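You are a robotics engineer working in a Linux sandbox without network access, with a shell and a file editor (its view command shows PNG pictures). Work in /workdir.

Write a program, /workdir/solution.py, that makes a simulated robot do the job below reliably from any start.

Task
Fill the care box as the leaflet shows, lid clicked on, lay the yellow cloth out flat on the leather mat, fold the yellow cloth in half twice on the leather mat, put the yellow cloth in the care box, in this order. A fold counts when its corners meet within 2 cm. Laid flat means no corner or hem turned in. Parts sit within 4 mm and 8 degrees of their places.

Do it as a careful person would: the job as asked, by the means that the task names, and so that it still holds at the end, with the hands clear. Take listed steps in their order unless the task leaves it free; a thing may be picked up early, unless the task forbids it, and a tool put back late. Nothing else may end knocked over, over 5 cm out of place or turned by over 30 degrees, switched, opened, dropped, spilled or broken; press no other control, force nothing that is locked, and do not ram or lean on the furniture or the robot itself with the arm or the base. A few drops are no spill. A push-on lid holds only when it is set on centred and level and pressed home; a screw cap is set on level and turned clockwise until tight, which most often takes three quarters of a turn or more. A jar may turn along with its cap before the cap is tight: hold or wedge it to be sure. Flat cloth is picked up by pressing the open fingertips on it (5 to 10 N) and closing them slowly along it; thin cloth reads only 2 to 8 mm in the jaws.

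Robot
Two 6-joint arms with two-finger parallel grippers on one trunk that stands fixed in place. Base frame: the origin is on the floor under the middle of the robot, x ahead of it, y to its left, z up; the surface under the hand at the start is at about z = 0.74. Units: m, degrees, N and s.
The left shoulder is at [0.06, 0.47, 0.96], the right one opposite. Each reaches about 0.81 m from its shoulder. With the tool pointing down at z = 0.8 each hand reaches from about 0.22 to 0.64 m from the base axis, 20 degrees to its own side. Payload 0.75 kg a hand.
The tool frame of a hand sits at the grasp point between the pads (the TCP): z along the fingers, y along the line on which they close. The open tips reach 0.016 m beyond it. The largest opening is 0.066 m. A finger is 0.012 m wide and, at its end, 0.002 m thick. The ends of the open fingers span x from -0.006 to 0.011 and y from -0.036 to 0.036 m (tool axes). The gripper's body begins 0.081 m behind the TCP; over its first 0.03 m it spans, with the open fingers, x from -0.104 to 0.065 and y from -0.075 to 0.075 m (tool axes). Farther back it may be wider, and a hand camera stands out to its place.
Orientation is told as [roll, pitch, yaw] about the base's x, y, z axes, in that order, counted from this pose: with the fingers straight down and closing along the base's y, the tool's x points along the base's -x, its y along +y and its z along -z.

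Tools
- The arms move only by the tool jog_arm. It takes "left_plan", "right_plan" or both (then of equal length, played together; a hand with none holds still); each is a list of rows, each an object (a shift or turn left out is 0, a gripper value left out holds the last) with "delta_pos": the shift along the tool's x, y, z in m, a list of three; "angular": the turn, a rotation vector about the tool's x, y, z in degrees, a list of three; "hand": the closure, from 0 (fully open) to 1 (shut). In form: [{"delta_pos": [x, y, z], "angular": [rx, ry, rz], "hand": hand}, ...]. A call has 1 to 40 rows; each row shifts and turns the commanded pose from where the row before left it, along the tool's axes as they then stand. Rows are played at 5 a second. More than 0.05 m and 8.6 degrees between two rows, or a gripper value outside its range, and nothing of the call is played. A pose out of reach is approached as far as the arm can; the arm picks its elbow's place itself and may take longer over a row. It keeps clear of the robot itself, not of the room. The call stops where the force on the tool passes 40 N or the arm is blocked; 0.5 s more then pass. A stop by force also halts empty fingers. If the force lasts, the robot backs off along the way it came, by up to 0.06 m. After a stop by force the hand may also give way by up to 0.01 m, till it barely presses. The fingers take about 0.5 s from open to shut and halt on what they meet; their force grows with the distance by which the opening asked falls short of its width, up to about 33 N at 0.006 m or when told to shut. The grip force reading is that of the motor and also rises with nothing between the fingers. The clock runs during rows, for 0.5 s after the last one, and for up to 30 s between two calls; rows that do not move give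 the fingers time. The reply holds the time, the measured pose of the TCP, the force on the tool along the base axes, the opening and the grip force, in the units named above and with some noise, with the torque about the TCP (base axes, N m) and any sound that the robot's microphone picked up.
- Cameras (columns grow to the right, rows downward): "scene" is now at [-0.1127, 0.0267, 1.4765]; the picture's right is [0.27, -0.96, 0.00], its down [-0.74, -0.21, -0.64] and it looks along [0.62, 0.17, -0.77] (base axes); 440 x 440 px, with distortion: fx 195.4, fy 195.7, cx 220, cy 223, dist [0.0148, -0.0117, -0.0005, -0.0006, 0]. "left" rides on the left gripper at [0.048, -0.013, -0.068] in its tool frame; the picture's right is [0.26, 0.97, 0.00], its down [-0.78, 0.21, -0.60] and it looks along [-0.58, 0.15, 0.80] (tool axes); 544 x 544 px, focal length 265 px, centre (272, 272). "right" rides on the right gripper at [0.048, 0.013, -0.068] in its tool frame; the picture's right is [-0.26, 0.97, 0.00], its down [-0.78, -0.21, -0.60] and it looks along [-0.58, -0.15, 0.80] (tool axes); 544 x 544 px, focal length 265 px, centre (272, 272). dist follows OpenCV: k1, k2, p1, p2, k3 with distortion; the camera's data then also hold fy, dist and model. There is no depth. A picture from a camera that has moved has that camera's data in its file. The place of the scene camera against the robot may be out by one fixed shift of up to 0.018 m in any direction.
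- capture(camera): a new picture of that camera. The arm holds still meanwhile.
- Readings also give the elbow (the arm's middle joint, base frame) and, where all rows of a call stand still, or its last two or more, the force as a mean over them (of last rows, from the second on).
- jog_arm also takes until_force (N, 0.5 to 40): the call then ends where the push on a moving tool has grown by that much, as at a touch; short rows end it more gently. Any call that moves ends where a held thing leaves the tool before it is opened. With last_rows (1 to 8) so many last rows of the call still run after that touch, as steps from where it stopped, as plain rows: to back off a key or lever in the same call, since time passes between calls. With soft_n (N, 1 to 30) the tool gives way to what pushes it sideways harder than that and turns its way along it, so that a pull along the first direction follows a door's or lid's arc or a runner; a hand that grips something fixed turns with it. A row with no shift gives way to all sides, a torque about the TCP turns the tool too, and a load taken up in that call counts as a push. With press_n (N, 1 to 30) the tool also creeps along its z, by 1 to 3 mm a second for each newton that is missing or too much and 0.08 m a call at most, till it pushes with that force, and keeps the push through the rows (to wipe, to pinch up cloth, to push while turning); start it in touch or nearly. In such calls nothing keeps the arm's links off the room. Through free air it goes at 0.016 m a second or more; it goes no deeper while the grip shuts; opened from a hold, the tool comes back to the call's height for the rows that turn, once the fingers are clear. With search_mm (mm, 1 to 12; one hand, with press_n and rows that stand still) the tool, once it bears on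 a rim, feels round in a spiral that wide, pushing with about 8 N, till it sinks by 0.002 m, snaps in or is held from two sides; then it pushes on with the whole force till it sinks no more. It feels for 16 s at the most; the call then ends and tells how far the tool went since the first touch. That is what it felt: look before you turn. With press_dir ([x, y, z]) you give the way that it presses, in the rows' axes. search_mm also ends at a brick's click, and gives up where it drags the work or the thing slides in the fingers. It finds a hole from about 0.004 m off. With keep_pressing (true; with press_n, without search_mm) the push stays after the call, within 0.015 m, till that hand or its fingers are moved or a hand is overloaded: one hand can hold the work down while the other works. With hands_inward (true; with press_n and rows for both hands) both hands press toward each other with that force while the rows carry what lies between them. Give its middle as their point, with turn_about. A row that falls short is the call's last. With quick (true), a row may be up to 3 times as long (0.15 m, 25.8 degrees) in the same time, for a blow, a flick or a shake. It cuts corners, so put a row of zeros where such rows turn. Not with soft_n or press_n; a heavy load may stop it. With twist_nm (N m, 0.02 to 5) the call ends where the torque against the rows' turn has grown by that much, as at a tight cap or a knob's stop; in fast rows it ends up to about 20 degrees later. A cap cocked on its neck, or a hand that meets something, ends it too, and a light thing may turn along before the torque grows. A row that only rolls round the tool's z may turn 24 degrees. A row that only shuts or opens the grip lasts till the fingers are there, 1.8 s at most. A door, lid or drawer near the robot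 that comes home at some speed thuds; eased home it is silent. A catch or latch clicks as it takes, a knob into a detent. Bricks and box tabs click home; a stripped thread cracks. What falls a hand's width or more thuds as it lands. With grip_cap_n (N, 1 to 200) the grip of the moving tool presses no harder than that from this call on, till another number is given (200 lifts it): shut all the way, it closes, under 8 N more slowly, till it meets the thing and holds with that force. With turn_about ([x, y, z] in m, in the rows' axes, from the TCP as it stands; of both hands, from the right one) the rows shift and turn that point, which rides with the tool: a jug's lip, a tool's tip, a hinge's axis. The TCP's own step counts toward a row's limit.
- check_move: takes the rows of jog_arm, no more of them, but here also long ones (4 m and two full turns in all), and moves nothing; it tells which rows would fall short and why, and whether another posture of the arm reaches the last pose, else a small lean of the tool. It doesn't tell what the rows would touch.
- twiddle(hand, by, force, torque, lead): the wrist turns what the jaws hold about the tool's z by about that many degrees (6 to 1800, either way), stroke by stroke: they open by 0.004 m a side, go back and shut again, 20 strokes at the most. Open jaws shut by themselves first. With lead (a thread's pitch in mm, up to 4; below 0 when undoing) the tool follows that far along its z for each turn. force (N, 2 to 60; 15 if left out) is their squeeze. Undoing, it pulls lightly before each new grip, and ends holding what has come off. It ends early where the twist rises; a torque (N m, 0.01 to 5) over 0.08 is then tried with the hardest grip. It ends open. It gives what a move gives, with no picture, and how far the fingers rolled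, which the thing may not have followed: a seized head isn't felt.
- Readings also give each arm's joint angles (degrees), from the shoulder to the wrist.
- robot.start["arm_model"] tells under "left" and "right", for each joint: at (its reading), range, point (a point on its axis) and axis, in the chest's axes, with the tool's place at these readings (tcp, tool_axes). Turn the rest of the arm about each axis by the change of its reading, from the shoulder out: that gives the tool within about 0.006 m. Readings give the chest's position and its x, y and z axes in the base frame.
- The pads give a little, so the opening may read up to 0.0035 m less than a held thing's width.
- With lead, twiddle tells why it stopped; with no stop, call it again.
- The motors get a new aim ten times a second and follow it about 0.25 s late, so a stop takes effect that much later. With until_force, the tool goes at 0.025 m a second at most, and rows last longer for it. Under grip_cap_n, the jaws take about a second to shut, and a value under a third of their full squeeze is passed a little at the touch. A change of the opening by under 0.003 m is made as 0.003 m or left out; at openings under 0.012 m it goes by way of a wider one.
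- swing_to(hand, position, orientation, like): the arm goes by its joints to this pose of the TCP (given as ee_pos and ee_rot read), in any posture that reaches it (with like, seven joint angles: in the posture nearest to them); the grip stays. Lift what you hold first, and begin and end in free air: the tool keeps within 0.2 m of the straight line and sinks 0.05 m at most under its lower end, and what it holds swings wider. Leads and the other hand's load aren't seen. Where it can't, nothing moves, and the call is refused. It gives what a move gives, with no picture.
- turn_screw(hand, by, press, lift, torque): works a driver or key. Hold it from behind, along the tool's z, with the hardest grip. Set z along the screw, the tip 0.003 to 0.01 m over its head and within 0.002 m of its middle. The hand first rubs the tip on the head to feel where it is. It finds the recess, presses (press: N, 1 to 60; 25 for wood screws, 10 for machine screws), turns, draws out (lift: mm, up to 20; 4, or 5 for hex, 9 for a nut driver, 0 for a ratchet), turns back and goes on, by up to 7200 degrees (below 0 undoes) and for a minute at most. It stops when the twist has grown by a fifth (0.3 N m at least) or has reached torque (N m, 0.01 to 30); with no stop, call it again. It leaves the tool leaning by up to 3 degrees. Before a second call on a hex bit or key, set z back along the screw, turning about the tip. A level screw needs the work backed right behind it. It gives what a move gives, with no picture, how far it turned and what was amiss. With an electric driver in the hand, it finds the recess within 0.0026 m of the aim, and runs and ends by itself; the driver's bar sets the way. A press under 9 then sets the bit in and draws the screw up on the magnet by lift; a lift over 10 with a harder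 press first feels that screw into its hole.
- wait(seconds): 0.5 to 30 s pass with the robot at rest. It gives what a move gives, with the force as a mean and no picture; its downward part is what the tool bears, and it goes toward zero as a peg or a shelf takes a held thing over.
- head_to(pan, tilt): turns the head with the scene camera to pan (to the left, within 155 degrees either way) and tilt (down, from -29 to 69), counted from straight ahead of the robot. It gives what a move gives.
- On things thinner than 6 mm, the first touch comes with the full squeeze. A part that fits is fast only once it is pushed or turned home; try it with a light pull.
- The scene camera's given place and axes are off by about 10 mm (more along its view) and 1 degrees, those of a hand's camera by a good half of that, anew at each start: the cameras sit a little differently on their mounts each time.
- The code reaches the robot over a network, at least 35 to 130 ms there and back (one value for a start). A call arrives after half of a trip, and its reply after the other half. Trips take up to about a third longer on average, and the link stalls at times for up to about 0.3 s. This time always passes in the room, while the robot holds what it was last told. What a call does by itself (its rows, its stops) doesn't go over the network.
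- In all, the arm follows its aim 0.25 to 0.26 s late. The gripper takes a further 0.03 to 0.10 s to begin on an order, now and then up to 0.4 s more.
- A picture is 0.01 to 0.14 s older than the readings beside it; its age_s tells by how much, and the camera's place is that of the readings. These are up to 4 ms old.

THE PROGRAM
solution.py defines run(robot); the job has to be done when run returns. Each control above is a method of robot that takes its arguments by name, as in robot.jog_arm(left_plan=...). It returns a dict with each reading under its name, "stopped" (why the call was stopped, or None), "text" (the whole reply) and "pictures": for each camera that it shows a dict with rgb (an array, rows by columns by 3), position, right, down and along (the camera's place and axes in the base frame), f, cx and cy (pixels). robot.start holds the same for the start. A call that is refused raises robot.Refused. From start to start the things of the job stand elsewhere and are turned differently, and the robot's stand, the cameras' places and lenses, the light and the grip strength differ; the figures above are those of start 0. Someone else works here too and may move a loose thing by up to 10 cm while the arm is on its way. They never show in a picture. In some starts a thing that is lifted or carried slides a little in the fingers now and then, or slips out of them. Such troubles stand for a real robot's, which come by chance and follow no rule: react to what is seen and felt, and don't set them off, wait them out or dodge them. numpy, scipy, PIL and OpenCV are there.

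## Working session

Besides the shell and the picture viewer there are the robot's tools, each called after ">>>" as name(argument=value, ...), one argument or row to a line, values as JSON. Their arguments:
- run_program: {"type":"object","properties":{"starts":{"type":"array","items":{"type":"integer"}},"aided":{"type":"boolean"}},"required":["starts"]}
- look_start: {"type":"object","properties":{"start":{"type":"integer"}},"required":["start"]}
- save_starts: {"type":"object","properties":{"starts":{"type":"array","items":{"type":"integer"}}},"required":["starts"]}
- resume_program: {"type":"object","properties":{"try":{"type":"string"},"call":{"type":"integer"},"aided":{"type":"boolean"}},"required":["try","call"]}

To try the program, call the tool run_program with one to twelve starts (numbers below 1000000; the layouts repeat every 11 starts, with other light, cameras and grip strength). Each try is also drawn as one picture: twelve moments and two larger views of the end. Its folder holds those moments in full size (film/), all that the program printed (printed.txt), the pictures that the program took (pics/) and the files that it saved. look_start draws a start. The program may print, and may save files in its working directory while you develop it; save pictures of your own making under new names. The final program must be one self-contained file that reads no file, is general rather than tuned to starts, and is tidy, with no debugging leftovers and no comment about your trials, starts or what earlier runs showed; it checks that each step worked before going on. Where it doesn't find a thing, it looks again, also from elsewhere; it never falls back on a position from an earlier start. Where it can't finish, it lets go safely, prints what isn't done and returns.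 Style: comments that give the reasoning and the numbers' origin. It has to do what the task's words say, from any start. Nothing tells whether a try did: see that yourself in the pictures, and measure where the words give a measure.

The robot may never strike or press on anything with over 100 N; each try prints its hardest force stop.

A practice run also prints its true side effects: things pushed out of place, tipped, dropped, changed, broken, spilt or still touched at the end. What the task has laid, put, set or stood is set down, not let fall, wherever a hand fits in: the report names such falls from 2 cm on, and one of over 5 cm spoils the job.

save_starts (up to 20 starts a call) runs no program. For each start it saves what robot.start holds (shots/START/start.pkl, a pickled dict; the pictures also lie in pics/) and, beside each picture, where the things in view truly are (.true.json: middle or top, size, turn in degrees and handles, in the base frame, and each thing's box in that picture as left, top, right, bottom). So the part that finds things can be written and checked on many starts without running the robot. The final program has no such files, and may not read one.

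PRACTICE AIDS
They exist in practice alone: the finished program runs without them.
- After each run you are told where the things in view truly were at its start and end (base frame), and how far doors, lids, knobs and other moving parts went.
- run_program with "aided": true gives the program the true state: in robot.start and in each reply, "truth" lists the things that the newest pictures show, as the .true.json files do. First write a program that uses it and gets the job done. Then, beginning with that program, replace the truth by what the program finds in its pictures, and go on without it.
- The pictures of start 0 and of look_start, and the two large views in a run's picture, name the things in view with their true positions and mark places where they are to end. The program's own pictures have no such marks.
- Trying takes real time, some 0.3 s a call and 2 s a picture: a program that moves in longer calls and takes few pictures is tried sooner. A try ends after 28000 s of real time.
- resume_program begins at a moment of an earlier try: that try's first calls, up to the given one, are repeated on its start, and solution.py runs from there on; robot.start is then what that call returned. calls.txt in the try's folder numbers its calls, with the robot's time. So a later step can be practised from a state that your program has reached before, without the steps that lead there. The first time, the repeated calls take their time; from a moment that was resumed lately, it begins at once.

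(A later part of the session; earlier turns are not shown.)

```bash
cd /workdir && cat src/a_geometry.py src/b_motion.py src/g_cloth_vision.py
```

```text
import copy
import itertools

import cv2
import numpy as np
from scipy import ndimage
from scipy.optimize import least_squares
from scipy.spatial.transform import Rotation

# ----------------------------------------------------------------------------
# Geometry helpers.  Lengths are metres, angles degrees unless a name says rad.
# ----------------------------------------------------------------------------
UP = np.array([0.0, 0.0, 1.0])
FINGERS_DOWN = np.diag([-1.0, 1.0, -1.0])      # tool axes at roll, pitch, yaw = 0
HANDS = ("left", "right")
TIP = 0.016                                    # fingertips beyond the TCP
PAD = np.array([0.004, 0.0, TIP])              # the middle between the fingertips, in tool axes
MAX_OPEN = 0.066


class Trouble(Exception):
    """A step cannot be finished."""


class Miss(Exception):
    """One attempt at a step went wrong; the step is begun again."""


def rot(vec_rad):
    """Rotation matrix of a rotation vector."""
    x, y, z = vec_rad
    angle = np.sqrt(x * x + y * y + z * z)
    if angle < 1e-12:
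        return np.eye(3)
    k = np.array([[0, -z, y], [z, 0, -x], [-y, x, 0]]) / angle
    return np.eye(3) + np.sin(angle) * k + (1 - np.cos(angle)) * k @ k


def rot_vec(matrix):
    return Rotation.from_matrix(matrix).as_rotvec()


def about_z(deg):
    c, s = np.cos(np.radians(deg)), np.sin(np.radians(deg))
    return np.array([[c, -s, 0], [s, c, 0], [0, 0, 1.0]])


def about_y(deg):
    c, s = np.cos(np.radians(deg)), np.sin(np.radians(deg))
    return np.array([[c, 0, s], [0, 1.0, 0], [-s, 0, c]])


def heading(deg):
    """Level unit vector."""
    return about_z(deg)[:, 0]


def bearing(vec):
    return np.degrees(np.arctan2(vec[1], vec[0]))


def wrap(deg, period=360.0):
    return (deg + period / 2) % period - period / 2


def norm(vec):
    return float(np.linalg.norm(vec))


def unit(vec):
    return np.asarray(vec, float) / max(norm(vec), 1e-12)


def at_height(point, z):
    return np.array([point[0], point[1], z])


def attitude(yaw, tilt=0.0, toward=0.0):
    """Tool axes: turned by yaw, then leant so that the fingers point `toward`."""
    return about_z(toward) @ about_y(-tilt) @ about_z(yaw - toward) @ FINGERS_DOWN


def attitude_parts(axes):
    """The inverse of attitude()."""
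    tilt = np.degrees(np.arccos(np.clip(-axes[2, 2], -1, 1)))
    toward = bearing(axes[:, 2])
    upright = about_z(toward) @ about_y(tilt) @ about_z(-toward) @ axes
    return bearing(-upright[:, 0]), tilt, toward


def at_tips(point, axes):
    """The pose that has its fingertips at a point."""
    return np.asarray(point, float) - axes @ PAD, axes


def raised(pose, by):
    return pose[0] + by * UP, pose[1]


# ----------------------------------------------------------------------------
# Arms
# ----------------------------------------------------------------------------
CLEAR_Z = 0.86       # the TCP, and a part that it holds, pass over all that lies about
PARKED = {"left": np.array([0.33, 0.47, 1.08]), "right": np.array([0.33, -0.42, 1.08])}


class Arm:
    """Closed-form model of one arm, and its true pose against the read one.

    The link sizes are those of robot.start["arm_model"].  The true joint angles
    differ from the read ones by an offset each, and the fingers sit a little off
    the TCP; `offsets` holds these nine numbers, which are fitted to pictures.
    """

    UPPER, UPPER_SKEW = np.hypot(0.06, 0.3), np.degrees(np.arctan2(0.06, 0.3))
    FORE, HAND = 0.3, 0.2
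    REACH = 0.588        # shoulder to wrist; straight is 0.606, where the arm is limp

    def __init__(self, side, start):
        self.side = side
        self.sign = -1.0 if side == "left" else 1.0      # the arms mirror each other
        self.shoulder = np.add(start["arm_model"][side]["point"][1], start["chest position"]).round(3)
        self.offsets = np.zeros(9)

    def forward(self, q):
        base = about_z(self.sign * q[0])
        fore = base @ about_y(q[1] + q[2])
        axes = fore @ about_z(self.sign * q[3]) @ about_y(q[4]) @ about_z(self.sign * q[5])
        elbow = self.shoulder + self.UPPER * (base @ about_y(q[1] + self.UPPER_SKEW))[:, 2]
        return elbow + self.FORE * fore[:, 2] + self.HAND * axes[:, 2], axes

    def stretch(self, pos, axes):
        """Distance from the shoulder to the wrist."""
        return norm(pos - self.HAND * axes[:, 2] - self.shoulder)

    def inverse(self, pos, axes):
        """Joint angles with the elbow up and the forearm rolled by less than a quarter turn."""
        wrist = pos - self.HAND * axes[:, 2] - self.shoulder
        a, b = self.UPPER, self.FORE
        bend = np.arccos(np.clip((wrist @ wrist - a * a - b * b) / (2 * a * b), -1, 1))
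        upper = np.degrees(np.arctan2(np.hypot(wrist[0], wrist[1]), wrist[2])
                           - np.arctan2(b * np.sin(bend), a + b * np.cos(bend)))
        bend = np.degrees(bend)
        m = (about_z(bearing(wrist)) @ about_y(upper + bend)).T @ axes
        roll = wrap(bearing(m[:, 2]), 180)
        m = about_z(-roll) @ m
        return np.array([self.sign * bearing(wrist), upper - self.UPPER_SKEW, bend + self.UPPER_SKEW,
                         self.sign * roll, bearing([m[2, 2], m[0, 2]]), self.sign * bearing([m[1, 1], m[1, 0]])])

    def shifted(self, pos, axes, by):
        """The pose after each joint has turned `by` further."""
        q = self.inverse(pos, axes)
        (p0, a0), (p1, a1) = self.forward(q), self.forward(q + by)
        return pos + p1 - p0, a1 @ a0.T @ axes

    def true_pose(self, pos, axes):
        pos, axes = self.shifted(pos, axes, self.offsets[:6])
        return pos + axes @ self.offsets[6:], axes

    def read_pose(self, pos, axes):
        return self.shifted(pos - axes @ self.offsets[6:], axes, -self.offsets[:6])

    def outward(self, pos):
        """Bearing of a place from the shoulder."""
        return bearing(np.asarray(pos)[:2] - self.shoulder[:2])

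    def reaches(self, pos, axes):
        """Within reach, with some degrees to spare.  The wrist may be straight only in the arm's plane."""
        q = self.inverse(pos, axes)
        return (0.2 < self.stretch(pos, axes) <= self.REACH and q[1] < 69 and q[4] < 120 and abs(q[5]) < 168
                and abs(q[3]) < (70 if q[4] > 15 else 3))

    def leaning(self, tip, yaw, level=False, least=0.0, reach=REACH):
        """The most upright tool axes that bring the fingertips to `tip`.

        With `level` the hand leans about its closing line only, so that both
        fingertips are equally high.
        """
        toward = self.outward(tip)
        if level:
            toward = yaw if abs(wrap(yaw - toward)) <= 90 else yaw + 180
        for tilt in np.arange(least, 70, 1.0):
            axes = attitude(yaw, tilt, toward)
            pos = tip - TIP * axes[:, 2]
            if self.stretch(pos, axes) <= reach and self.inverse(pos, axes)[1] < 67:
                break
        return axes


class Body:
    """Moves the hands between true poses.

    jog_arm takes steps from the commanded pose, so that pose is tracked here.
    Each joint's command leads the way it goes by its friction (`lead`, -1 to 1),
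    and carries a `trim` for what the readings show to be left over.
    """

    def __init__(self, robot):
        self.robot = robot
        self.state, self.heard, self.short = robot.start, "", False
        self.arms = {h: Arm(h, robot.start) for h in HANDS}
        self.command, self.aim, self.trim, self.lead, self.angles, self.pressed_at = {}, {}, {}, {}, {}, {}
        for hand in HANDS:
            self.resync(hand)

    def reading(self, hand):
        turn = Rotation.from_euler("xyz", self.state[hand + "_ee_rot"], degrees=True)
        return np.array(self.state[hand + "_ee_pos"]), turn.as_matrix() @ FINGERS_DOWN

    def pose(self, hand):
        return self.arms[hand].true_pose(*self.reading(hand))

    def fingertips(self, hand):
        pos, axes = self.pose(hand)
        return pos + TIP * axes[:, 2]

    def width(self, hand):
        return self.state[hand + "_width"]

    def resync(self, hand):
        """After a stop the command stands where the tool does."""
        self.command[hand] = self.reading(hand)
        self.aim[hand] = self.pose(hand)
        self.angles[hand] = self.arms[hand].inverse(*self.reading(hand))
        self.trim[hand], self.lead[hand], self.pressed_at[hand] = np.zeros(6), np.zeros(6), np.inf

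    def line(self, hand, start, goal, step, turn=7.0, count=None):
        """Poses along a straight line; the roll goes the way the wrist can turn."""
        arm, ends = self.arms[hand], []
        for pos, axes in (start, goal):
            yaw, tilt, toward = attitude_parts(axes)
            out = arm.outward(pos - arm.HAND * axes[:, 2])
            ends.append(np.r_[pos, out + wrap(yaw - out), tilt * heading(toward)[:2]])
        gap = ends[1] - ends[0]
        count = count or int(np.ceil(max(norm(gap[:3]) / step, norm(gap[3:]) / turn, 1)))
        points = [ends[0] + gap * k / count for k in range(1, count + 1)]
        return [(v[:3], attitude(v[3], norm(v[4:]), bearing(v[4:]))) for v in points]

    def rows(self, hand, poses):
        """jog_arm rows for true poses; advances the tracked command."""
        arm, trim, rows = self.arms[hand], self.trim[hand], []
        for pos, axes in poses:
            self.aim[hand] = (pos, axes)
            pos, axes = arm.read_pose(pos, axes)
            angles = arm.inverse(pos, axes) + trim
            self.lead[hand] = np.clip(self.lead[hand] + wrap(angles - self.angles[hand]) / 0.2, -1, 1)
            self.angles[hand] = angles
            # The shoulder's friction and sag grow with the load, so with the reach.
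            out = norm((pos - arm.shoulder)[:2])
            friction = np.array([0.08, 0.1 + 1.1 * out, 0.2, 0.15, 0.15, 0.05])
            sag = np.array([0, max(2.4 * out - 0.55, 0), 0, 0, 0, 0])
            pos, axes = arm.shifted(pos, axes, trim + self.lead[hand] * friction - sag)
            beyond = arm.stretch(pos, axes) - 0.600      # a command out of reach would be lost
            if beyond > 0:
                pos = pos - beyond * unit(pos - arm.HAND * axes[:, 2] - arm.shoulder)
            last_pos, last_axes = self.command[hand]
            shift, turn = last_axes.T @ (pos - last_pos), rot_vec(last_axes.T @ axes)
            shift *= min(1.0, 0.049 / max(norm(shift), 1e-9))         # a row's limits
            turn *= min(1.0, np.radians(8.4) / max(norm(turn), 1e-9))
            self.command[hand] = (last_pos + last_axes @ shift, last_axes @ rot(turn))
            rows.append({"delta_pos": shift.tolist(), "angular": np.degrees(turn).tolist()})
        return rows

    def play(self, plans, **options):
        """Plays rows for one or both hands.  Returns whether they ended early."""
        count = max(len(rows) for rows in plans.values())
        for first in range(0, count, 40):
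            size = min(40, count - first)
            call = {h + "_plan": (rows[first:first + size] + [{}] * size)[:size] for h, rows in plans.items()}
            self.state = self.robot.jog_arm(**call, **options)
            self.heard += self.state.get("heard") or ""
            if self.state["stopped"]:
                break
        # A row that falls short ends the call for both hands, and only the distance left over tells of it.
        # The height is not known while a press has moved the command.
        self.short = any(norm((self.command[hand][0] - self.reading(hand)[0])
                              * [1, 1, "press_n" not in options and self.pressed_at[hand] == np.inf]) > 0.04 for hand in plans)
        if self.short and not self.state["stopped"] and "until_force" not in options: note("SHORT", [(h, (1000 * self.pose(h)[0]).round().tolist(), (1000 * self.aim[h][0]).round().tolist()) for h in plans])
        for hand in plans:
            height = self.pose(hand)[0][2]
            sunk = (height - self.aim[hand][0][2]) * UP
            if self.state["stopped"] or self.short:
                self.resync(hand)
            elif "press_n" in options or height > self.pressed_at[hand] + 0.005:
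                # A press moves the command down by itself; how far past the contact shows once the hand has risen.
                self.command[hand] = self.command[hand][0] + sunk, self.command[hand][1]
                self.pressed_at[hand] = np.inf
                if "press_n" in options:
                    self.aim[hand], self.pressed_at[hand] = raised(self.aim[hand], sunk[2]), height
                    self.angles[hand] = self.arms[hand].inverse(*self.arms[hand].read_pose(*self.aim[hand])) + self.trim[hand]
        return self.state["stopped"] or self.short

    def move(self, hand, *way, step=0.04, opening=None, **options):
        """Moves one hand through (position, axes) way points."""
        poses = []
        for pos, axes in way:
            start = poses[-1] if poses else self.aim[hand]
            poses += self.line(hand, start, (np.asarray(pos, float), axes), step)
        rows = self.rows(hand, poses)
        if opening is not None:
            rows[0]["hand"] = 1 - opening / MAX_OPEN
        return self.play({hand: rows}, **options)

    def shift(self, hand, by, **options):
        pos, axes = self.aim[hand]
        return self.move(hand, (pos + by, axes), **options)

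    def move_both(self, *way, step=0.03, **options):
        """Moves both hands in step through {hand: (position, axes)} way points."""
        poses, last = {h: [] for h in HANDS}, dict(self.aim)
        for goal in way:
            goal = {h: (np.asarray(goal[h][0], float), goal[h][1]) for h in HANDS}
            count = max(len(self.line(h, last[h], goal[h], step)) for h in HANDS)
            for hand in HANDS:
                poses[hand] += self.line(hand, last[hand], goal[hand], step, count=count)
            last = goal
        return self.play({h: self.rows(h, poses[h]) for h in HANDS}, **options)

    def settle(self, *hands, within=0.0015, tries=4):
        """Trims the command until the hands are read at their aims."""
        for _ in range(tries):
            plans = {}
            for hand in hands:
                arm, (pos, axes), (now, now_axes) = self.arms[hand], self.aim[hand], self.pose(hand)
                if norm(pos - now) > within or norm(rot_vec(axes @ now_axes.T)) > 7 * within:
                    miss = wrap(arm.inverse(pos, axes) - arm.inverse(now, now_axes))
                    self.trim[hand] = np.clip(self.trim[hand] + 0.8 * miss, -4, 4)
                    plans[hand] = self.rows(hand, [self.aim[hand]])
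            if not plans:
                return
            self.play(plans)

    def set_opening(self, hands, opening, rows=1, **options):
        plans = {}
        for hand in hands:
            widths = np.linspace(self.width(hand), opening, rows + 1)[1:]
            plans[hand] = [{"hand": float(np.clip(1 - w / MAX_OPEN, 0, 1))} for w in widths]
        return self.play(plans, **options)

    def shut(self, hand, force):
        """Closes the fingers and returns the width of what they meet."""
        self.play({hand: [{"hand": 1.0}]}, grip_cap_n=force)
        self.play({hand: [{}]})
        return self.width(hand)

    def press(self, hand, force, rows, **options):
        """Plays rows while the hand presses straight down."""
        down = self.reading(hand)[1].T @ -UP
        return self.play({hand: rows}, press_n=force, press_dir=down.tolist(), **options)

    def lower(self, hand, pose, above=0.004, within=0.001):
        """Comes down to a pose, squaring up the hand a little above it."""
        stopped = self.move(hand, raised(pose, above), step=0.02)
        self.settle(hand, within=within)
        return stopped or self.move(hand, pose, step=0.006)

    def back_off(self, *hands):
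        """Lets go without flinging anything, and rises clear."""
        for hand in hands:
            self.set_opening([hand], min(self.width(hand) + 0.014, MAX_OPEN))
        apart = at_height(self.aim["left"][0] - self.aim["right"][0], 0)
        if norm(apart) < 0.25:                  # side by side, they would block each other's way up
            self.move_both({hand: (self.aim[hand][0] - 0.06 * self.arms[hand].sign * unit(apart) + 0.02 * UP, self.aim[hand][1])
                            for hand in HANDS})
        for hand in hands:
            if self.aim[hand][0][2] < CLEAR_Z - 0.01:
                self.move(hand, (at_height(self.aim[hand][0], CLEAR_Z), self.aim[hand][1]), step=0.02)
        self.set_opening(hands, MAX_OPEN, grip_cap_n=200)

    def travel(self, hand, pos, axes, **options):
        """Goes to a pose by way of a height that clears everything on the table."""
        (now, now_axes), way = self.aim[hand], []
        if norm((pos - now)[:2]) > 0.03 or norm(rot_vec(now_axes.T @ axes)) > 0.3:
            if now[2] < CLEAR_Z - 0.01:
                way.append((at_height(now, CLEAR_Z), now_axes))
            if pos[2] < CLEAR_Z - 0.01:
                way.append((at_height(pos, CLEAR_Z), axes))
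        return self.move(hand, *way, (pos, axes), **options)

    def park(self, *hands):
        """Takes the hands out of the scene camera's view of the table."""
        for attempt in range(3):
            plans = {}
            for hand in hands or HANDS:
                (now, axes), goal = self.aim[hand], (PARKED[hand], attitude(0))
                if norm(now - goal[0]) > 0.03:
                    above = at_height(now, max(now[2], CLEAR_Z + 0.04)), axes
                    if attempt:                 # it is stuck at the edge of its room: first back to the middle of it
                        out = self.arms[hand].outward(now)
                        inside = np.clip(norm((now - self.arms[hand].shoulder)[:2]), 0.35, 0.5) * heading(out)
                        inside = at_height(self.arms[hand].shoulder + inside, above[0][2])
                        above = np.maximum(inside, [0.3, -1, 0]), attitude(out)
                    plans[hand] = self.rows(hand, self.line(hand, self.aim[hand], above, 0.04)
                                            + self.line(hand, above, goal, 0.045))
            if not plans or not self.play(plans):
                return


# ----------------------------------------------------------------------------
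# Seeing the cloth
# ----------------------------------------------------------------------------
CLOTH_SIDE = 0.298
CORNER_WAYS = np.array([[-1, -1, 0], [1, -1, 0], [1, 1, 0], [-1, 1, 0]])     # near right, far right, far left, near left


class Corner:
    """A tip of the cloth's outline, the directions of its two hems, anticlockwise, and whether it is sharp and square."""

    def __init__(self, tip, hems, z, square):
        self.tip, self.hems, self.square = at_height(tip, z), [at_height(hem, 0) for hem in hems], square


def outlines(mask, area):
    """The outlines of a mask's patches, anticlockwise, a point to the millimetre."""
    found = []
    for contour in cv2.findContours(np.uint8(mask > 0.5), cv2.RETR_EXTERNAL, cv2.CHAIN_APPROX_NONE)[0]:
        if cv2.contourArea(contour) * area.cell ** 2 > 0.03 ** 2:
            cols, rows = contour[::-1, 0].T
            points = ndimage.gaussian_filter1d(area.place(rows, cols), 1.0, axis=0, mode="wrap")
            run = np.r_[0, np.cumsum(np.linalg.norm(np.diff(points, axis=0), axis=1))]
            along = np.arange(0, run[-1], 0.001)
            points = np.stack([np.interp(along, run, points[:, i]) for i in (0, 1)], 1)
            found.append(points if cv2.contourArea(np.float32(points), oriented=True) > 0 else points[::-1])
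    return found


def cross(a, b):
    return a[..., 0] * b[..., 1] - a[..., 1] * b[..., 0]


def inner_angles(points, arm):
    """The angle at each point of an outline, between the points `arm` millimetres before and after it."""
    ahead, behind = np.roll(points, -arm, 0) - points, np.roll(points, arm, 0) - points
    return np.degrees(np.arctan2(cross(ahead, behind), (ahead * behind).sum(1))) % 360


def seen_corners(view, area, z):
    """The tips of the cloth's outline."""
    corners = []
    hidden = view.flatten(view.mask("dark") * (1 - view.mask("cloth")) - 1, area, z) > -0.5
    hidden = cv2.dilate(cv2.morphologyEx(np.uint8(hidden), cv2.MORPH_OPEN, np.ones((7, 7))), np.ones((7, 7)))
    for points in outlines(view.flatten(view.mask("cloth"), area, z), area):
        seen = area.look_up(hidden, points) == 0
        angle = inner_angles(points, 14)
        for i in np.flatnonzero((angle == ndimage.minimum_filter1d(angle, 21, mode="wrap")) & (angle < 155)):
            if not seen[np.arange(i - 16, i + 17) % len(points)].all():
                continue
            lines, lengths = [], []
            for way in (1, -1):
                side = points[(i + way * np.arange(3, 40)) % len(points)]
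                middle = side[:20].mean(0)
                along = np.linalg.svd(side[:20] - middle)[2][0]
                along *= np.sign(along @ (middle - points[i]))
                astray = abs(cross(along, side - middle)) > 0.001 + 0.00012 * np.arange(len(side))
                lengths.append(0.003 + 0.001 * np.argmax(np.r_[astray, True]))
                lines.append((middle, along))
            (p, a), (q, b) = lines
            between = np.degrees(np.arctan2(cross(a, b), a @ b))
            tip = p + a * cross(q - p, b) / (cross(a, b) or 1.0)
            if min(lengths) > 0.018 and 55 < between < 120 and norm(tip - points[i]) < 0.004:
                corners.append(Corner(tip, [a, b], z, True))
            else:
                corners.append(Corner(points[i], [heading(bearing(a + b) + turn) for turn in (-40, 40)], z, False))
    return corners


class Sheet:
    """The cloth's outline from above, taken as a quadrilateral."""

    def __init__(self, views, area, z):
        weights = [cv2.erode(view.shows(area, z), np.ones((9, 9))) for view in views]
        mask = sum(w * view.flatten(view.mask("cloth"), area, z) for w, view in zip(weights, views))
        patches = outlines(cv2.GaussianBlur(mask / (sum(weights) + 1e-6), (0, 0), 1.0), area)
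        if not patches:
            raise Miss("the cloth is not to be seen")
        flat = np.float32(max(patches, key=len))
        self.outline = np.c_[flat, np.full(len(flat), z)]
        moments = cv2.moments(flat * 1000)
        self.share = moments["m00"] / (1000 * CLOTH_SIDE) ** 2          # of the whole cloth's area
        self.centre = np.array([moments["m10"] / moments["m00"] / 1000, moments["m01"] / moments["m00"] / 1000, z])
        self.yaw = wrap(cv2.minAreaRect(flat * 1000)[2], 90)
        self.ahead, self.left = heading(self.yaw), heading(self.yaw + 90)
        farthest = (self.outline @ about_z(self.yaw) @ CORNER_WAYS.T).argmax(0)
        self.corners, self.angles = self.outline[farthest], inner_angles(flat, 25)[farthest]
        self.sides = np.linalg.norm(np.roll(self.corners, -1, 0) - self.corners, axis=1)
        self.diagonals = np.linalg.norm(self.corners[:2] - self.corners[2:], axis=1)

    def is_rectangle(self, depth, width, within):
        return (abs(self.sides - [depth, width, depth, width]).max() < within
                and abs(self.diagonals - np.hypot(depth, width)).max() < 1.2 * within)

    def edge(self, point, outward):
        """Where the line through a point leaves the outline, in the direction `outward`."""
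        near = self.outline[abs(cross(outward, self.outline - point)) < 0.006]
        beyond = (near - point) @ outward
        if not len(near):
            raise Miss("the cloth is out of shape")
        return at_height(point, self.centre[2]) + outward * np.median(beyond[beyond > beyond.max() - 0.01])
```

```bash
cd /workdir && cat dev/lib.py dev/t_v2.py dev/t_all.py dev/sc.py dev/at.py dev/pp.py; sed -n 1,400p dev/ex.py | grep -n "def " 
```

```text
import sys,pickle,time,glob
import builtins
REC=[None]
def note(*a):
    with open('notes.txt','a') as f: builtins.print(REC[0].n if REC[0] else '',*a,file=f)
def probe(tag):
    r=REC[0]; r.tag='probe '+tag; r.capture(camera='scene'); r.tag=''
    c=[o for o in r.truth or [] if o['name']=='yellow cloth']
    if c:
        C=np.array(c[0]['own_corners'])*1000; g=lambda i,j:(C[i]-C[j]).round().astype(int).tolist(); note('   P',tag,'DA',g(3,0),'CB',g(2,1),'BA',g(1,0),'A',C[0].round().astype(int).tolist(),'top',round(1000*c[0]['top_z']))
def tell(tag,s):
    mm=lambda a:(1000*np.array(a)).round().astype(int).tolist()
    c=[o for o in REC[0].truth or [] if o['name']=='yellow cloth']; t=''
    if c:
        c=c[0]; C=np.array(c['own_corners'])[:,:2]; d=np.linalg.norm(C[:,None]-C,axis=2); u=np.sort(d[np.triu_indices(4,1)])
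        t='TRUE %s z%d '%(c.get('lies_open'),1000*c['top_z'])+str(mm(u if tag=='flat' else u[:2] if tag=='once' else u))
    note(tag,'%.3f'%s.share,mm(s.sides),mm(s.diagonals),s.angles.round().astype(int).tolist(),mm(s.centre[:2]),round(s.yaw),t)
for f in sorted(glob.glob('/workdir/src/[a-y]_*.py')): exec(compile(open(f).read(),f,'exec'))
np.set_printoptions(precision=3,suppress=True,linewidth=200)
sys.path.insert(0,'/workdir/dev')
from mont import mont
def load(run): return pickle.load(open(glob.glob(f'/workdir/runs/{run}/data.pkl')[0],'rb'))
def T(truth,name): return [o for o in truth if o['name']==name][0]
def rd(st,h): return np.array(st[h+'_ee_pos']),Rotation.from_euler('xyz',st[h+'_ee_rot'],degrees=True).as_matrix()@FINGERS_DOWN
def setup(d):
    st=d['start']; arms={h:Arm(h,st) for h in HANDS}
    cams={h:Camera(st['pictures'][h],arms[h],rd(st,h)) for h in HANDS}; cams['scene']=Camera(st['pictures']['scene'])
    return arms,cams
def draw(view,pts=(),scale=2,cols=((0,255,0),(0,0,255),(255,0,0),(255,255,0))):
    im=cv2.resize(np.clip(view.rgb[...,::-1],0,255).astype(np.uint8),None,fx=scale,fy=scale,interpolation=cv2.INTER_CUBIC)
    for P,c in zip(pts,cols):
        for p in np.reshape(P,(-1,2)):
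            if np.all(abs(p)<2000): cv2.circle(im,tuple(np.round(((p+0.5)*scale-0.5)*16).astype(int)),int(12*scale**0.5),c,-1,cv2.LINE_AA,4)
    return im
def views(run):
    d=load(run); arms,cams=setup(d); c=d['cal']
    for h in HANDS: arms[h].offsets=c['off'][h]
    for n,(a,b,m) in c['cams'].items(): cams[n].error=a; cams[n].grey=b; cams[n].mount=m
    for h in HANDS:
        P=[p for p in d['pics'][:18] if p['cam']==h]
        if len(P)>5: cams[h].fingers=cv2.dilate(np.float32(np.max([p['rgb'] for p in P],0).mean(2)<0.5*cams[h].grey[2]),np.ones((9,9)))
    return d,(lambda i:View(d['pics'][i],cams[d['pics'][i]['cam']]))

def tpose(d,i,name,start):
    t=[o for o in d['pics'][i]['truth'] if o['name']==name]
    if not t: return None
    t=t[0]; m=d['cal']['mat']; p=at_height(t['centre'],t['foot_top_z'][1])-[0.455,0.195+0.05*(start%11==8),0.742]
    return np.r_[placed(m,p),t['yaw']+m[3],t['tilt'],0]

def tpose_(t,d,start):
    m=d['cal']['mat']; return placed(m,at_height(t['centre'],t['foot_top_z'][1])-[0.455,0.195+0.05*(start%11==8),0.742])
from t_all import *
def fold2(x,c,sheet,a,short,opening=0.05,H=0.09,leans=(67,68,49)):
    body, left, ahead = c.body, sheet.left, sheet.ahead
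    end = sheet.edge(sheet.corners[1] - a * ahead, -left)
    if not c.plough(end, left, 0.0035, opening): raise Miss("the cloth's end was not gripped")
    probe('shut')
    start, axes = body.fingertips("left"), body.pose("left")[1]
    goal = sheet.edge(sheet.corners[2] - (a-short) * ahead, left) - (opening-0.016) * left + 0.016 * UP
    def at(tips,lean):
        turned = rot(-np.radians(lean) * ahead) @ axes
        return {"left": (tips - TIP * turned[:, 2], turned)}
    arc=lambda t: at(start + (goal - start) * (1 - np.cos(np.pi * t)) / 2 + H * np.sin(np.pi * t) * UP, np.interp(t, [0, 0.55, 0.7, 1], (0,)+leans))
    c.carry(*map(arc,np.linspace(0.1,1,10)),step=0.015)
    body.settle("left", within=0.002, tries=2); probe('down')
    c.unhand("left", left)
    sheet = c.look(sheet.centre + 0.07 * left, 0.28, 0.004); probe('end'); tell("twice", sheet)
def go(x):
    c=Cloth(x.b,x.e); i=START if START<11 else 11
    Kit(x.b,x.e).place_box()
    for k in range(2):
        try:
            s=c.lay_out(k==0,3); s=c.fold_once(s)
            J=[dict(a=0.06,short=0.016),dict(a=0.045,short=0.012)][(i+k)%2]; note(J)
            fold2(x,c,s,**J)
        except Miss as m: c.recover(m)
from ex import *
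def tr(x,tag):
    """true corners by the newest picture"""
    if not x.r.truth: return
    c=[o for o in x.r.truth if o['name']=='yellow cloth']
    if not c: return note('TRUE',tag,'unseen')
    c=c[0]; C=np.array(c['own_corners'])
    g=lambda i,j:((C[i]-C[j])[:2]*1000).round().astype(int).tolist()
    note('TRUE',tag,(C*1000).round().astype(int).tolist(),c.get('lies_open'),c.get('top_z'),'' if tag=='flat' else [g(0,3),g(1,2)]+([] if tag=='once' else [g(0,1),g(3,2)]))
def kit(x):
    k=Kit(x.b,x.e)
    for part in (TIN,LID,BRUSH):
        k.fill(part); note('IN',part.name)
    x.b.park(); note('KIT DONE')
def cloth(x):
    c=Cloth(x.b,x.e); c.stow(c.fold()); tr(x,'in'); x.b.park()
"""scene pictures flattened: sc.py RUN_start n0 n1 [cols] [cam]"""
import sys; sys.path.insert(0,'/workdir/dev')
from lib import *
a=sys.argv; ims=[];lab=[]
for r in a[1].split(','):
  d,V=views(r); start=int(r.split('start')[1]); dy=0.05*(start%11==8)
  for i,p in enumerate(d['pics']):
    if int(a[2])<=p['n']<=int(a[3]) and (p['cam']=='scene' if len(a)<6 else a[5] in p['tag']) and 'probe' not in p['tag']:
        v=V(i); A=Area((0.2,-0.3+dy),(0.62,0.4+dy),0.0021); im=np.clip(v.flatten(v.rgb,A,0.745),0,255).astype(np.uint8)[::-1,::-1,::-1].copy()
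        t=[o for o in p['truth'] or [] if o['name']=='yellow cloth']
        if t:
            for k,c in enumerate(t[0]['own_corners']):
                q=np.array(A.shape)-1-(placed(d['cal']['mat'],np.array(c)-[0.455,0.195+dy,0.742])[:2]-A.low)/A.cell
                cv2.circle(im,(int(q[1]),int(q[0])),2,(255,0,0),-1); cv2.putText(im,'ABCD'[k],(int(q[1])+3,int(q[0])-3),0,0.4,(255,0,0),1)
        ims.append(im); lab.append(f"{start} n{p['n']}")
mont(ims,'/workdir/dev/m.png',cols=int(a[4]) if len(a)>4 else 4,size=ims[0].shape[1::-1],labels=lab); print(len(ims))
"""top views at note tags: at.py RUN[,RUN] tag[|tag] cols [x0 y0 x1 y1 cell] ; env K = which occurrences"""
import sys,os,re; sys.path.insert(0,'/workdir/dev')
from lib import *
a=sys.argv; box=[float(v) for v in a[4:9]] if len(a)>4 else [0.26,0.0,0.62,0.37,0.0012]
ims=[];lab=[]
for r in [q for r in a[1].split(',') for q in sorted(glob.glob(f'/workdir/runs/{r}'+('' if '_' in r else '*')))]:
    ns=[(int(l.split()[0]),l.split()[1]) for l in open(r+'/notes.txt') if re.match(r'\d+ (%s) '%a[2],l)]
    if 'K' in os.environ: ns=eval('ns[%s]'%os.environ['K'])
    if not ns: continue
    r=r.split('/')[-1]; d,V=views(r); start=int(r.split('start')[1]); dy=0.05*(start%11==8)
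    for n,tag in ns:
        i=max(i for i,p in enumerate(d['pics']) if p['n']<=n and p['cam']!='scene')
        v=V(i); A=Area((box[0],box[1]+dy),(box[2],box[3]+dy),box[4]); im=np.clip(v.flatten(v.rgb,A,d['cal']['mat'][2]+0.001),0,255).astype(np.uint8)[::-1,::-1,::-1].copy()
        t=[o for o in d['pics'][i]['truth'] or [] if o['name']=='yellow cloth']
        if t:
            m=d['cal']['mat']
            for k,c in enumerate(t[0]['own_corners']):
                p=placed(m,np.array(c)-[0.455,0.195+dy,0.742]); q=np.array(A.shape)-1-(p[:2]-A.low)/A.cell
                cv2.circle(im,(int(q[1]),int(q[0])),2,(255,0,0),-1); cv2.putText(im,'ABCD'[k],(int(q[1])+3,int(q[0])-3),0,0.4,(255,0,0),1)
        ims.append(im); lab.append(f"{r[:3]}_{start} {tag} n{n}")
mont(ims,'/workdir/dev/m.png',cols=int(a[3]),size=ims[0].shape[1::-1],labels=lab); print(len(ims))
"""raw pictures: pp.py RUN[,RUN] 'indices or tag' cols [x0 y0 x1 y1 scale]"""
import sys; sys.path.insert(0,'/workdir/dev')
from lib import *
a=sys.argv; ims=[];lab=[]
for r in a[1].split(','):
    r=glob.glob(f'/workdir/runs/{r}*')[0].split('/')[-1]; d=load(r)
    idx=eval(a[2]) if a[2][0]=='[' else [i for i,p in enumerate(d['pics']) if any(t in p['tag'] for t in a[2].split('|'))]
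    for i in idx:
        im=d['pics'][i]['rgb'][...,::-1]
        if len(a)>4:
            x0,y0,x1,y1=map(int,a[4:8]); im=cv2.resize(im[y0:y1,x0:x1],None,fx=float(a[8]),fy=float(a[8]),interpolation=cv2.INTER_CUBIC)
        ims.append(np.ascontiguousarray(im)); lab.append(f"{r[:3]}_{r.split('start')[1]} {i} n{d['pics'][i]['n']}")
mont(ims,'/workdir/dev/m.png',cols=int(a[3]),size=ims[0].shape[1::-1],labels=lab); print(len(ims))
7:    def __init__(s,robot): s.r=robot; s.start=robot.start; s.Refused=robot.Refused; s.pics=[]; s.state=robot.start; s.truth=None; s.tag=''; s.n=0; s.last={}
8:    def capture(s,camera):
12:    def __getattr__(s,k):
14:        def g(**a):
22:def calstate(e): return dict(off={h:e.body.arms[h].offsets for h in HANDS},cams={n:(c.error,c.grey,getattr(c,'mount',None)) for n,c in e.cameras.items()},fingers={n:c.fingers for n,c in e.cameras.items()},mat=e.mat,box=e.box)
23:def restore(c,arms,cams):
28:    def play(s,plans,**o):
33:    def settle(s,*hands,**k):
37:    def __init__(s,robot,survey=False):
51:    def cap(s,cam,tag=''):
53:    def T(s,name): return T(s.r.truth,name)
54:    def cloth(s,tag=''):
58:    def st(s,h,tag=''):
60:    def save(s): pickle.dump({'pics':s.r.pics,'start':s.r.start,'cal':calstate(s.e),'log':s.b.__dict__.get('log'),'slog':s.b.__dict__.get('slog')},open('data.pkl','wb'))
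61:    def P(s,h,tip,yaw,least=0,R=None,level=False):
63:def main(go,**k):
64:    def run(robot):
70:def pinch(x,h,p,yaw,w=0.036,zt=0.741,press=6,n=6,cap=False,R=None,least=0,roll=0,sweep=0,soft=None,tag='',gcap=200,wend=0.0):
90:def tipdir(x,view,c,z=0.742,r=0.03):
94:def pickyaw(x,h,p,d):
96:def release(x,hands,w=0.03,up=0.05):
100:def getcorner(x,h,c,dist=0.22):
103:def hempinch(x,h,k,i,w=0.05,along=None,inn=0.012,**o):
106:def two(x,xx,z,yc,d,yl=0,yr=0): return {'left':x.P('left',[xx,yc+d/2,z],yl),'right':x.P('right',[xx,yc-d/2,z],yr)}
108:def mk(C,i):
111:def top(x,tag,c=(0.41,0.19),dist=0.42):
113:def slide(x,h,p0,p1,zt=0.744,press=4,w=0.0,yaw=None,tag=''):
123:def nextjob():
126:def laydown(x,hands,v,theta,L=0.135,end=0.012,drag=0.0,log=True,top=0.165,back=0,th0=0):
129:    def at(d,z,th=0):
134:    def go(*way,step):
142:def letgo(x,hands,w=0.02,back=0.04):
145:def gaps(C,pairs): print('gaps',[((C[i]-C[j])[:2]*1000).round().astype(int).tolist() for i,j in pairs])
146:def scoop(x,h,p,d,lean=45,w=0.025,run=0.035,before=0.012,press=5,zt=0.742,flip=False,cap=True,close=True,step=0.004,spin=0,tag=''):
159:def quiet(x):
161:def edgegrip(x,h,p,d,w=0.044,gap=0.004,pin=0.0,press=8,zt=0.743,roll=1.5,gcap=5,n=6,flip=False,lean=0,cap=True,tag=''):
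174:def carry(x,h,p1,R1,height,n=10,step=0.015):
179:def spin(x,h,c0,c1,yaw0,by,w=0.066,press=4,zt=0.75):
```

```bash
cd /workdir && dev/nl.sh 108 | grep -A40 "start1\b" | head -70; cat dev/nl.sh; python3 dev/sc.py 108_start1,108_start3 134 400 5
```

```text
#!/bin/bash
# nl.sh RUN [grep -v pattern]: one line per start
for d in $(ls -d /workdir/runs/$1_start* | sort -t t -k3 -n); do echo -n "== ${d##*start}: "; grep -v "File\|^    \|Traceback\|left the tool\|   pinch\|tips\|lib.Tr\|^$\|rough\|held \[\|hook\|check\|yaws\|leant${2:+\|$2}" $d/notes.txt | sed 's/np.float64//g; s/\.0,/,/g; s/\.0\]/]/g; s/, /,/g; s/  */ /g; s/; trying again//; s/SHORT.*/SHORT/; s/the force on the tool passed.*/40N/' | cut -c1-140 | sed 's/^[0-9]* take \(.\)[a-z]* \(\[[^]]*\]\) \(.\).*/\1\2\3/' | tr '\n' '|' | sed 's/|[0-9]* width 0.0*/ w/g; s/|\([0-9]* \(flat\|once\|twice\)\)/\n   \1/g'; echo; done
14
```

View /workdir/dev/m.png

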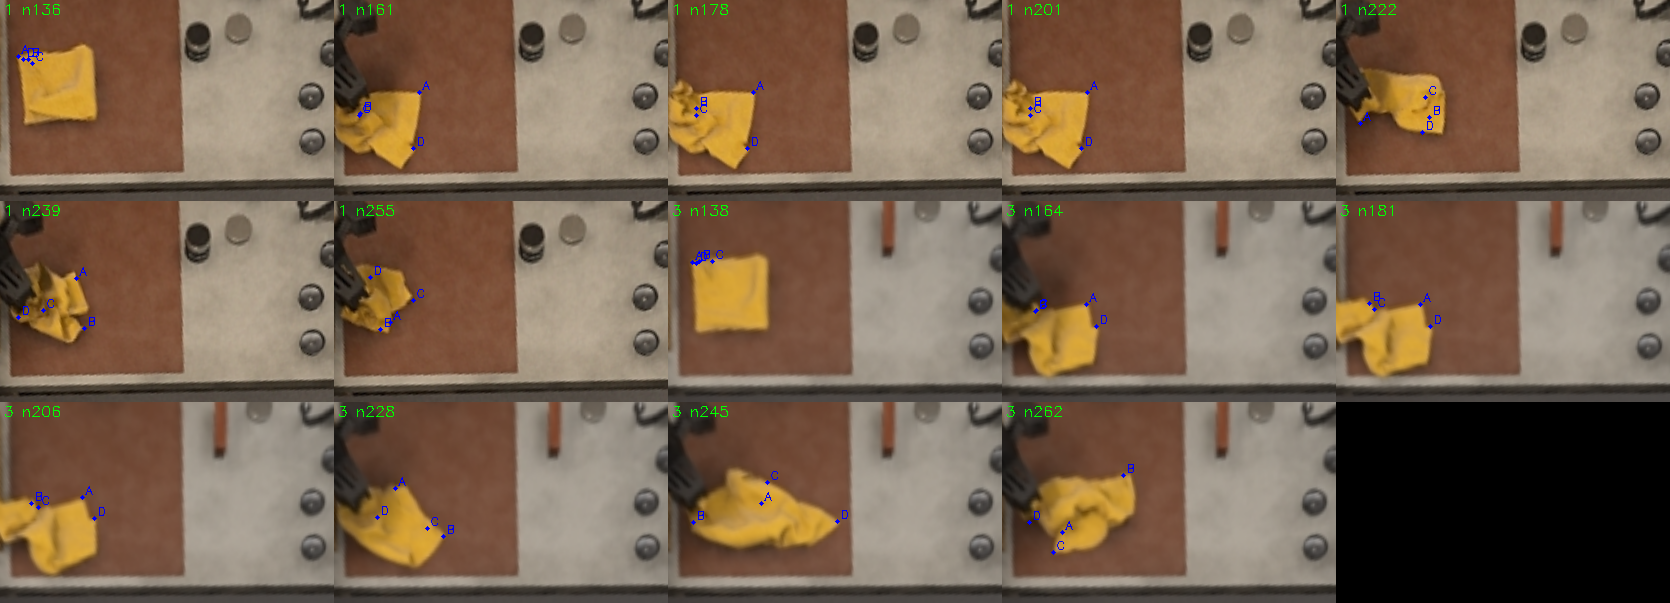

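```bash
cd /workdir && cat src/f_eyes.py; sed -n 1,140p src/c_vision.py
```

```text
class Eyes:
    """Takes pictures and finds the things of the job in them."""

    def __init__(self, body):
        self.body = body
        pictures = body.robot.start["pictures"]
        self.cameras = {h: Camera(pictures[h], body.arms[h], body.reading(h)) for h in HANDS}
        self.cameras["scene"] = Camera(pictures["scene"])
        self.mat = self.box = None

    def shoot(self, name):
        if name in HANDS:                       # the hand creeps on a little after a move
            self.body.play({name: [{}] * 2})
        return View(self.body.robot.capture(camera=name)["pictures"][name], self.cameras[name])

    def overview(self):
        self.body.park()
        return self.shoot("scene")

    def viewpoint(self, hand, target, distance, yaw, tilt=0.0, floor=0.1):
        """A pose from which the hand camera sees `target` above the fingers, or None."""
        arm = self.body.arms[hand]
        sight = unit([-0.27, -0.07 * arm.sign, 0.96])        # towards the picture's upper middle
        for tilt in np.arange(tilt, 56, 3.0):
            axes = attitude(yaw, tilt, arm.outward(target))
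            pos = target - axes @ (distance * sight + self.cameras[hand].in_tool()[0])
            pos[2] = max(pos[2], TABLE_Z + floor)
            if arm.reaches(pos, axes) and pos[0] < 0.6:      # the leaflets stand beyond x = 0.72
                return pos, axes
        return None

    def look(self, hand, target, distance, yaw=None, **limits):
        yaw = self.body.arms[hand].outward(target) if yaw is None else yaw
        pose = self.viewpoint(hand, np.asarray(target, float), distance, yaw, **limits)
        if pose is None:
            return None
        self.body.travel(hand, *pose)
        return self.shoot(hand)

    def survey(self):
        """Calibrates both arms and all cameras on the mat and the box."""
        body = self.body
        body.park()
        body.set_opening(HANDS, MAX_OPEN)
        for pan, tilt in ((12, 53), (16, 50), (8, 56), (20, 55)):
            body.state = body.robot.head_to(pan=pan, tilt=tilt)
            scene = self.shoot("scene")
            learn_grey([scene])
            mat, box = rough_mat(scene), rough_box(scene)
            if mat is None or box is None:
                continue
            views = {"scene": [scene]}
            for hand, target in (("left", (mat[:3] + box[:3]) / 2), ("right", mat[:3] - [0, 0.08, 0])):
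                out = body.arms[hand].outward(target)
                # Each joint has to take well-spread angles for its offset to show.
                found = [self.look(hand, target, distance, out + turn, tilt=lean) for turn, lean, distance in (
                    (-140, 25, 0.3), (-85, -12, 0.22), (-45, 30, 0.3), (0, -12, 0.3), (10, 30, 0.24),
                    (60, 0, 0.2), (95, 30, 0.32), (140, 0, 0.24))]
                views[hand] = [view for view in found if view]
                learn_grey(views[hand])
                body.park()
            again = self.shoot("scene")
            moved = [now is None or norm(now[:2] - then[:2]) > 0.01 or abs(wrap(now[3] - then[3])) > 4
                     for now, then in ((rough_mat(again), mat), (rough_box(again), box))]
            if any(moved):
                continue
            self.mat, self.box, share = calibrate(self.cameras, views, mat, box)
            for hand in HANDS:
                body.resync(hand)
            if min(share.values()) > 0.7:
                return
        raise Trouble("the mat and the box were not found")

    def fit_box(self, view, box, least=15):
        """The box in a hand's picture, within some millimetres of `box`, or None if too little of it agrees."""
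        box = prior = np.array([*box[:2], self.mat[2] + BOX_HEIGHT - 0.0015, box[3], 0, 0])
        for reach in (12, 6, 3):
            edges = box_edges(view, box, reach)
            box = solve(box, prior, 3 * np.array([0.004, 0.004, 0.001, 1, 0.2, 0.2]),
                        [(range(6), lambda values: edges.misses(view, values))], 0.2 * reach)
        fits = abs(edges.misses(view, box)) < 1.2
        return box if fits.sum() > least and fits.mean() > 0.6 else None

    def find_box(self):
        """Finds the box in the scene picture and measures it with the left hand's camera."""
        for turn in (0, -60, 60):
            box = rough_box(self.overview())
            if box is not None:
                view = self.look("left", box[:3], 0.3, self.body.arms["left"].outward(box) + turn)
                box = self.fit_box(view, BOX.align(view, box, 0.016, 3)[1], least=60) if view else None
            if box is not None:
                self.box = box
                return box
        raise Trouble("the box was not found")

    def ground(self, point):
        """The height of what a thing stands on at this place."""
        def within(thing, middle, size):
            return (abs(((np.array(point[:2]) - thing[:2]) @ about_z(thing[3])[:2, :2]) - middle) < size / 2).all()
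        if within(self.box, 0, BOX_SIZE):
            return self.box[2] - (BOX_HEIGHT - BOX_FLOOR) * within(self.box, TRAY, TRAY_SIZE)
        return self.mat[2] - MAT_THICK * (not within(self.mat, 0, MAT_SIZE))

    def wide_views(self):
        views = []
        for hand, target, yaws in (("right", [0.55, -0.12], (0, 70)), ("left", [0.55, 0.12], (-20,)),
                                   ("left", [0.45, 0.45], (0,))):
            views += [self.look(hand, at_height(target, TABLE_Z), 0.33, yaw) for yaw in yaws]
            self.body.park()
        return [view for view in views if view]

    def candidates(self, part, views, count=3):
        """The likeliest places of a part, on the table or on the box, best first."""
        area, found = Area((0.26, -0.42), (0.74, 0.68), 0.0015), []
        for z in (self.mat[2] + part.height, self.box[2] + part.height):
            weights = [cv2.erode(view.shows(area, z), np.ones((31, 31))) for view in views]
            score = sum(w * part.match(view, area, z) for w, view in zip(weights, views)) / (sum(weights) + 0.3)
            for cell in np.argwhere((score == ndimage.maximum_filter(score, 41)) & (score > 0.1)):
                place = area.place(*cell)
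                if abs(self.ground(place) + part.height - z) < 0.01:
                    found.append((score[tuple(cell)], np.array([*place, self.ground(place) + part.height, 0, 0, 0])))
        places = [place for _, place in sorted(found, key=lambda f: -f[0])[:count]]
        if part.length:                         # the way it points, from the spread of its colour
            for place in places:
                near = Area.around(place, 0.08, 0.002)
                mask = sum(view.flatten(view.mask("brush"), near, place[2] - 0.008) for view in views)
                spread = np.cov(near.points(0)[..., :2].reshape(-1, 2).T, aweights=mask.ravel() ** 2 + 1e-9)
                place[3] = bearing(np.linalg.eigh(spread)[1][:, 1])
        return places

    def identify(self, part, view, near):
        """The part's form (a brush may have fallen) and place in a close picture, or None."""
        area, best = Area.around(near, 0.11, 0.0015), (0.0, None)
        score = part.match(view, area, near[2]) * (np.linalg.norm(area.points(near[2]) - near[:3], axis=2) < 0.05)
        spot = area.place(*np.unravel_index(score.argmax(), score.shape))
        forms = ((BRUSH, 180), (FALLEN_BRUSH, 360)) if part.length else ((part, 1),)
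        ground, lifts = self.ground(spot), [0]
        if sample(view.mask("cloth"), view.project(circle(spot, 0.045, ground, 24)[0])).mean() > 0.4:
            lifts += [0.008, 0.016, 0.024]      # it may lie on the cloth,
        if ground > self.mat[2] + 0.01:
            lifts += [-0.009, -0.017, 0.011]    # in a recess, or on the tin
        for lift in lifts:
            for form, turn in forms:
                place, share = form.measure(view, at_height(spot, ground + form.height + lift), 0.035, range(0, turn, 4))
                share *= form.looks_right(view, place)
                if share > best[0] + 0.1 * (lift != 0):
                    best = share, (form, place)
            if best[0] > 0.7:
                break
        self.best=best[0]
        return best[1] if best[0] > (0.7 if part is TIN else 0.45) else None
# ----------------------------------------------------------------------------
# Pictures
# ----------------------------------------------------------------------------
def soft(x):
    """A smooth step from 0 to 1 around x = 0."""
    return 0.5 + 0.5 * np.tanh(0.5 * x)


def sample(image, pixels):
    """Image values at an (n, m, 2) or (n, 2) array of pixel positions; 0 outside."""
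    grid = np.clip(pixels, -9, 9999).astype(np.float32)
    if grid.ndim == 2:
        return cv2.remap(image, grid[None], None, cv2.INTER_LINEAR)[0]
    return cv2.remap(image, grid, None, cv2.INTER_LINEAR)


def picture_pose(picture):
    u, _, vt = np.linalg.svd(np.stack([picture["right"], picture["down"], picture["along"]], 1))
    return np.array(picture["position"], float), u @ vt


class Camera:
    """What is learnt about one camera: its mounting error and its colour cast."""

    def __init__(self, picture, arm=None, tool=None):
        self.arm = arm
        self.error = np.zeros(6)            # turn (rad) and shift; in tool axes for a hand camera
        self.grey = None                    # the bare table's two colour ratios and brightness
        self.fingers = None                 # the pixels that a hand's open fingers hide
        if arm:
            pos, axes = picture_pose(picture)
            self.mount = tool[1].T @ (pos - tool[0]), tool[1].T @ axes

    def in_tool(self):
        return self.mount[0] + self.error[3:], rot(self.error[:3]) @ self.mount[1]


class View:
    """One picture, with its geometry and with soft masks of what its pixels show."""

    def __init__(self, picture, camera):
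        self.camera, self.picture = camera, picture
        self.rgb = picture["rgb"].astype(np.float32)
        self.told = picture_pose(picture)
        if camera.arm:                      # the tool's read pose at the moment of the picture
            axes = self.told[1] @ camera.mount[1].T
            self.told = self.told[0] - axes @ camera.mount[0], axes
        smooth = cv2.GaussianBlur(self.rgb, (0, 0), 0.8)
        logs = np.log(smooth + 4)
        # Colour is judged by log(R/G) and log(G/B), which shade hardly changes.
        self.raw = logs[..., 0] - logs[..., 1], logs[..., 1] - logs[..., 2], smooth.mean(2)
        self.locate()
        self.masks = {}

    def locate(self):
        """Places the camera by the calibration as it now stands."""
        camera = self.camera
        if camera.arm:
            self.tool = camera.arm.true_pose(*self.told)
            pos, axes = camera.in_tool()
            self.pos, self.axes = self.tool[0] + self.tool[1] @ pos, self.tool[1] @ axes
        else:
            self.pos, self.axes = self.told[0] + camera.error[3:], rot(camera.error[:3]) @ self.told[1]

    def pixels(self, local):
        """Pixel positions of points given in the camera's axes."""
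        p = self.picture
        depth = np.maximum(local[..., 2], 1e-3)
        x, y = local[..., 0] / depth, local[..., 1] / depth
        if p.get("dist") is not None:
            k1, k2, p1, p2, k3 = p["dist"]
            r2 = np.minimum(x * x + y * y, 3.0)
            gain = 1 + r2 * (k1 + r2 * (k2 + r2 * k3))
            x, y = (x * gain + 2 * p1 * x * y + p2 * (r2 + 2 * x * x),
                    y * gain + 2 * p2 * x * y + p1 * (r2 + 2 * y * y))
        # The given centre counts from the picture's corner, arrays from a pixel's middle.
        return np.stack([p["f"] * x + p["cx"] - 0.5, p.get("fy", p["f"]) * y + p["cy"] - 0.5], -1)

    def project(self, points):
        return self.pixels((points - self.pos) @ self.axes)

    def inside(self, pixels, margin=3):
        height, width = self.rgb.shape[:2]
        return ((pixels >= margin) & (pixels < np.array([width, height]) - margin)).all(-1)

    def flatten(self, image, area, z):
        """The image as seen from straight above, for things at height z."""
        return sample(image, self.project(area.points(z)))

    def shows(self, area, z):
        """1 where the area is in the picture and not behind the open fingers."""
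        hidden = self.camera.fingers
        return self.flatten(np.ones(self.rgb.shape[:2], np.float32) if hidden is None else 1 - hidden, area, z)

    def edge_field(self, area=None, z=None):
        """Cosine and sine of twice the edges' direction, in the picture or on a level plane.

        Faint edges count as much as strong ones, down to the grain of about 0.01 a pixel.
        """
        logs = np.log(cv2.GaussianBlur(self.rgb, (0, 0), 0.8) + 10)
        if area is None:
            gy, gx = np.gradient(logs, axis=(0, 1))
        else:
            middle = at_height(area.low + area.cell * np.array(area.shape) / 2, z)
            cells = norm(middle - self.pos) / self.picture["f"] / area.cell
            gx, gy = (g * cells for g in np.gradient(self.flatten(logs, area, z), axis=(0, 1)))
        power = (gx * gx + gy * gy).sum(2) + 3 * 0.015 ** 2
        return np.float32((gx * gx - gy * gy).sum(2) / power), np.float32(2 * (gx * gy).sum(2) / power)

    def from_hand(self):
        """The same view in axes that ride with the hand: origin at the TCP, level if the hand is."""
        view, axes = copy.copy(self), self.tool[1] @ FINGERS_DOWN
        view.pos, view.axes = (self.pos - self.tool[0]) @ axes, axes.T @ self.axes
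        return view

    def mask(self, name):
        """0 to 1 for each pixel.  The colours are measured against the bare table:

                      log(R/G)  log(G/B)
            mat         0.33      0.18
            box         0.18      0.35
            cloth       0.22      0.9 and more (0.5 where it shines)
            brush       0.6       0.4
        """
        if name not in self.masks:
            red, yellow = self.raw[0] - self.camera.grey[0], self.raw[1] - self.camera.grey[1]
            light = self.raw[2] / self.camera.grey[2]
            rust = red - 0.5 * yellow
            lit = soft((light - 0.27) / 0.025)
            self.masks[name] = np.float32({
                "dark": lambda: 1 - soft((light - 0.33) / 0.025),
                "light": lambda: np.log(light + 0.05),
                "grey": lambda: soft((0.09 - abs(red)) / 0.02) * soft((0.13 - abs(yellow)) / 0.03)
                * soft((light - 0.42) / 0.03),
                "mat": lambda: lit * soft((rust - 0.12) / 0.025) * soft((red - 0.15) / 0.03),
                "wood": lambda: lit * soft((yellow - 0.19) / 0.03) * soft((0.75 - yellow) / 0.05)
                * soft((0.12 - rust) / 0.025),
                "cloth": lambda: soft((light - 0.17) / 0.02) * soft((yellow - red - 0.26) / 0.06),
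                "reddish": lambda: soft((light - 0.1) / 0.02) * soft((rust - 0.1) / 0.025),
                "any": lambda: np.ones_like(light),
```

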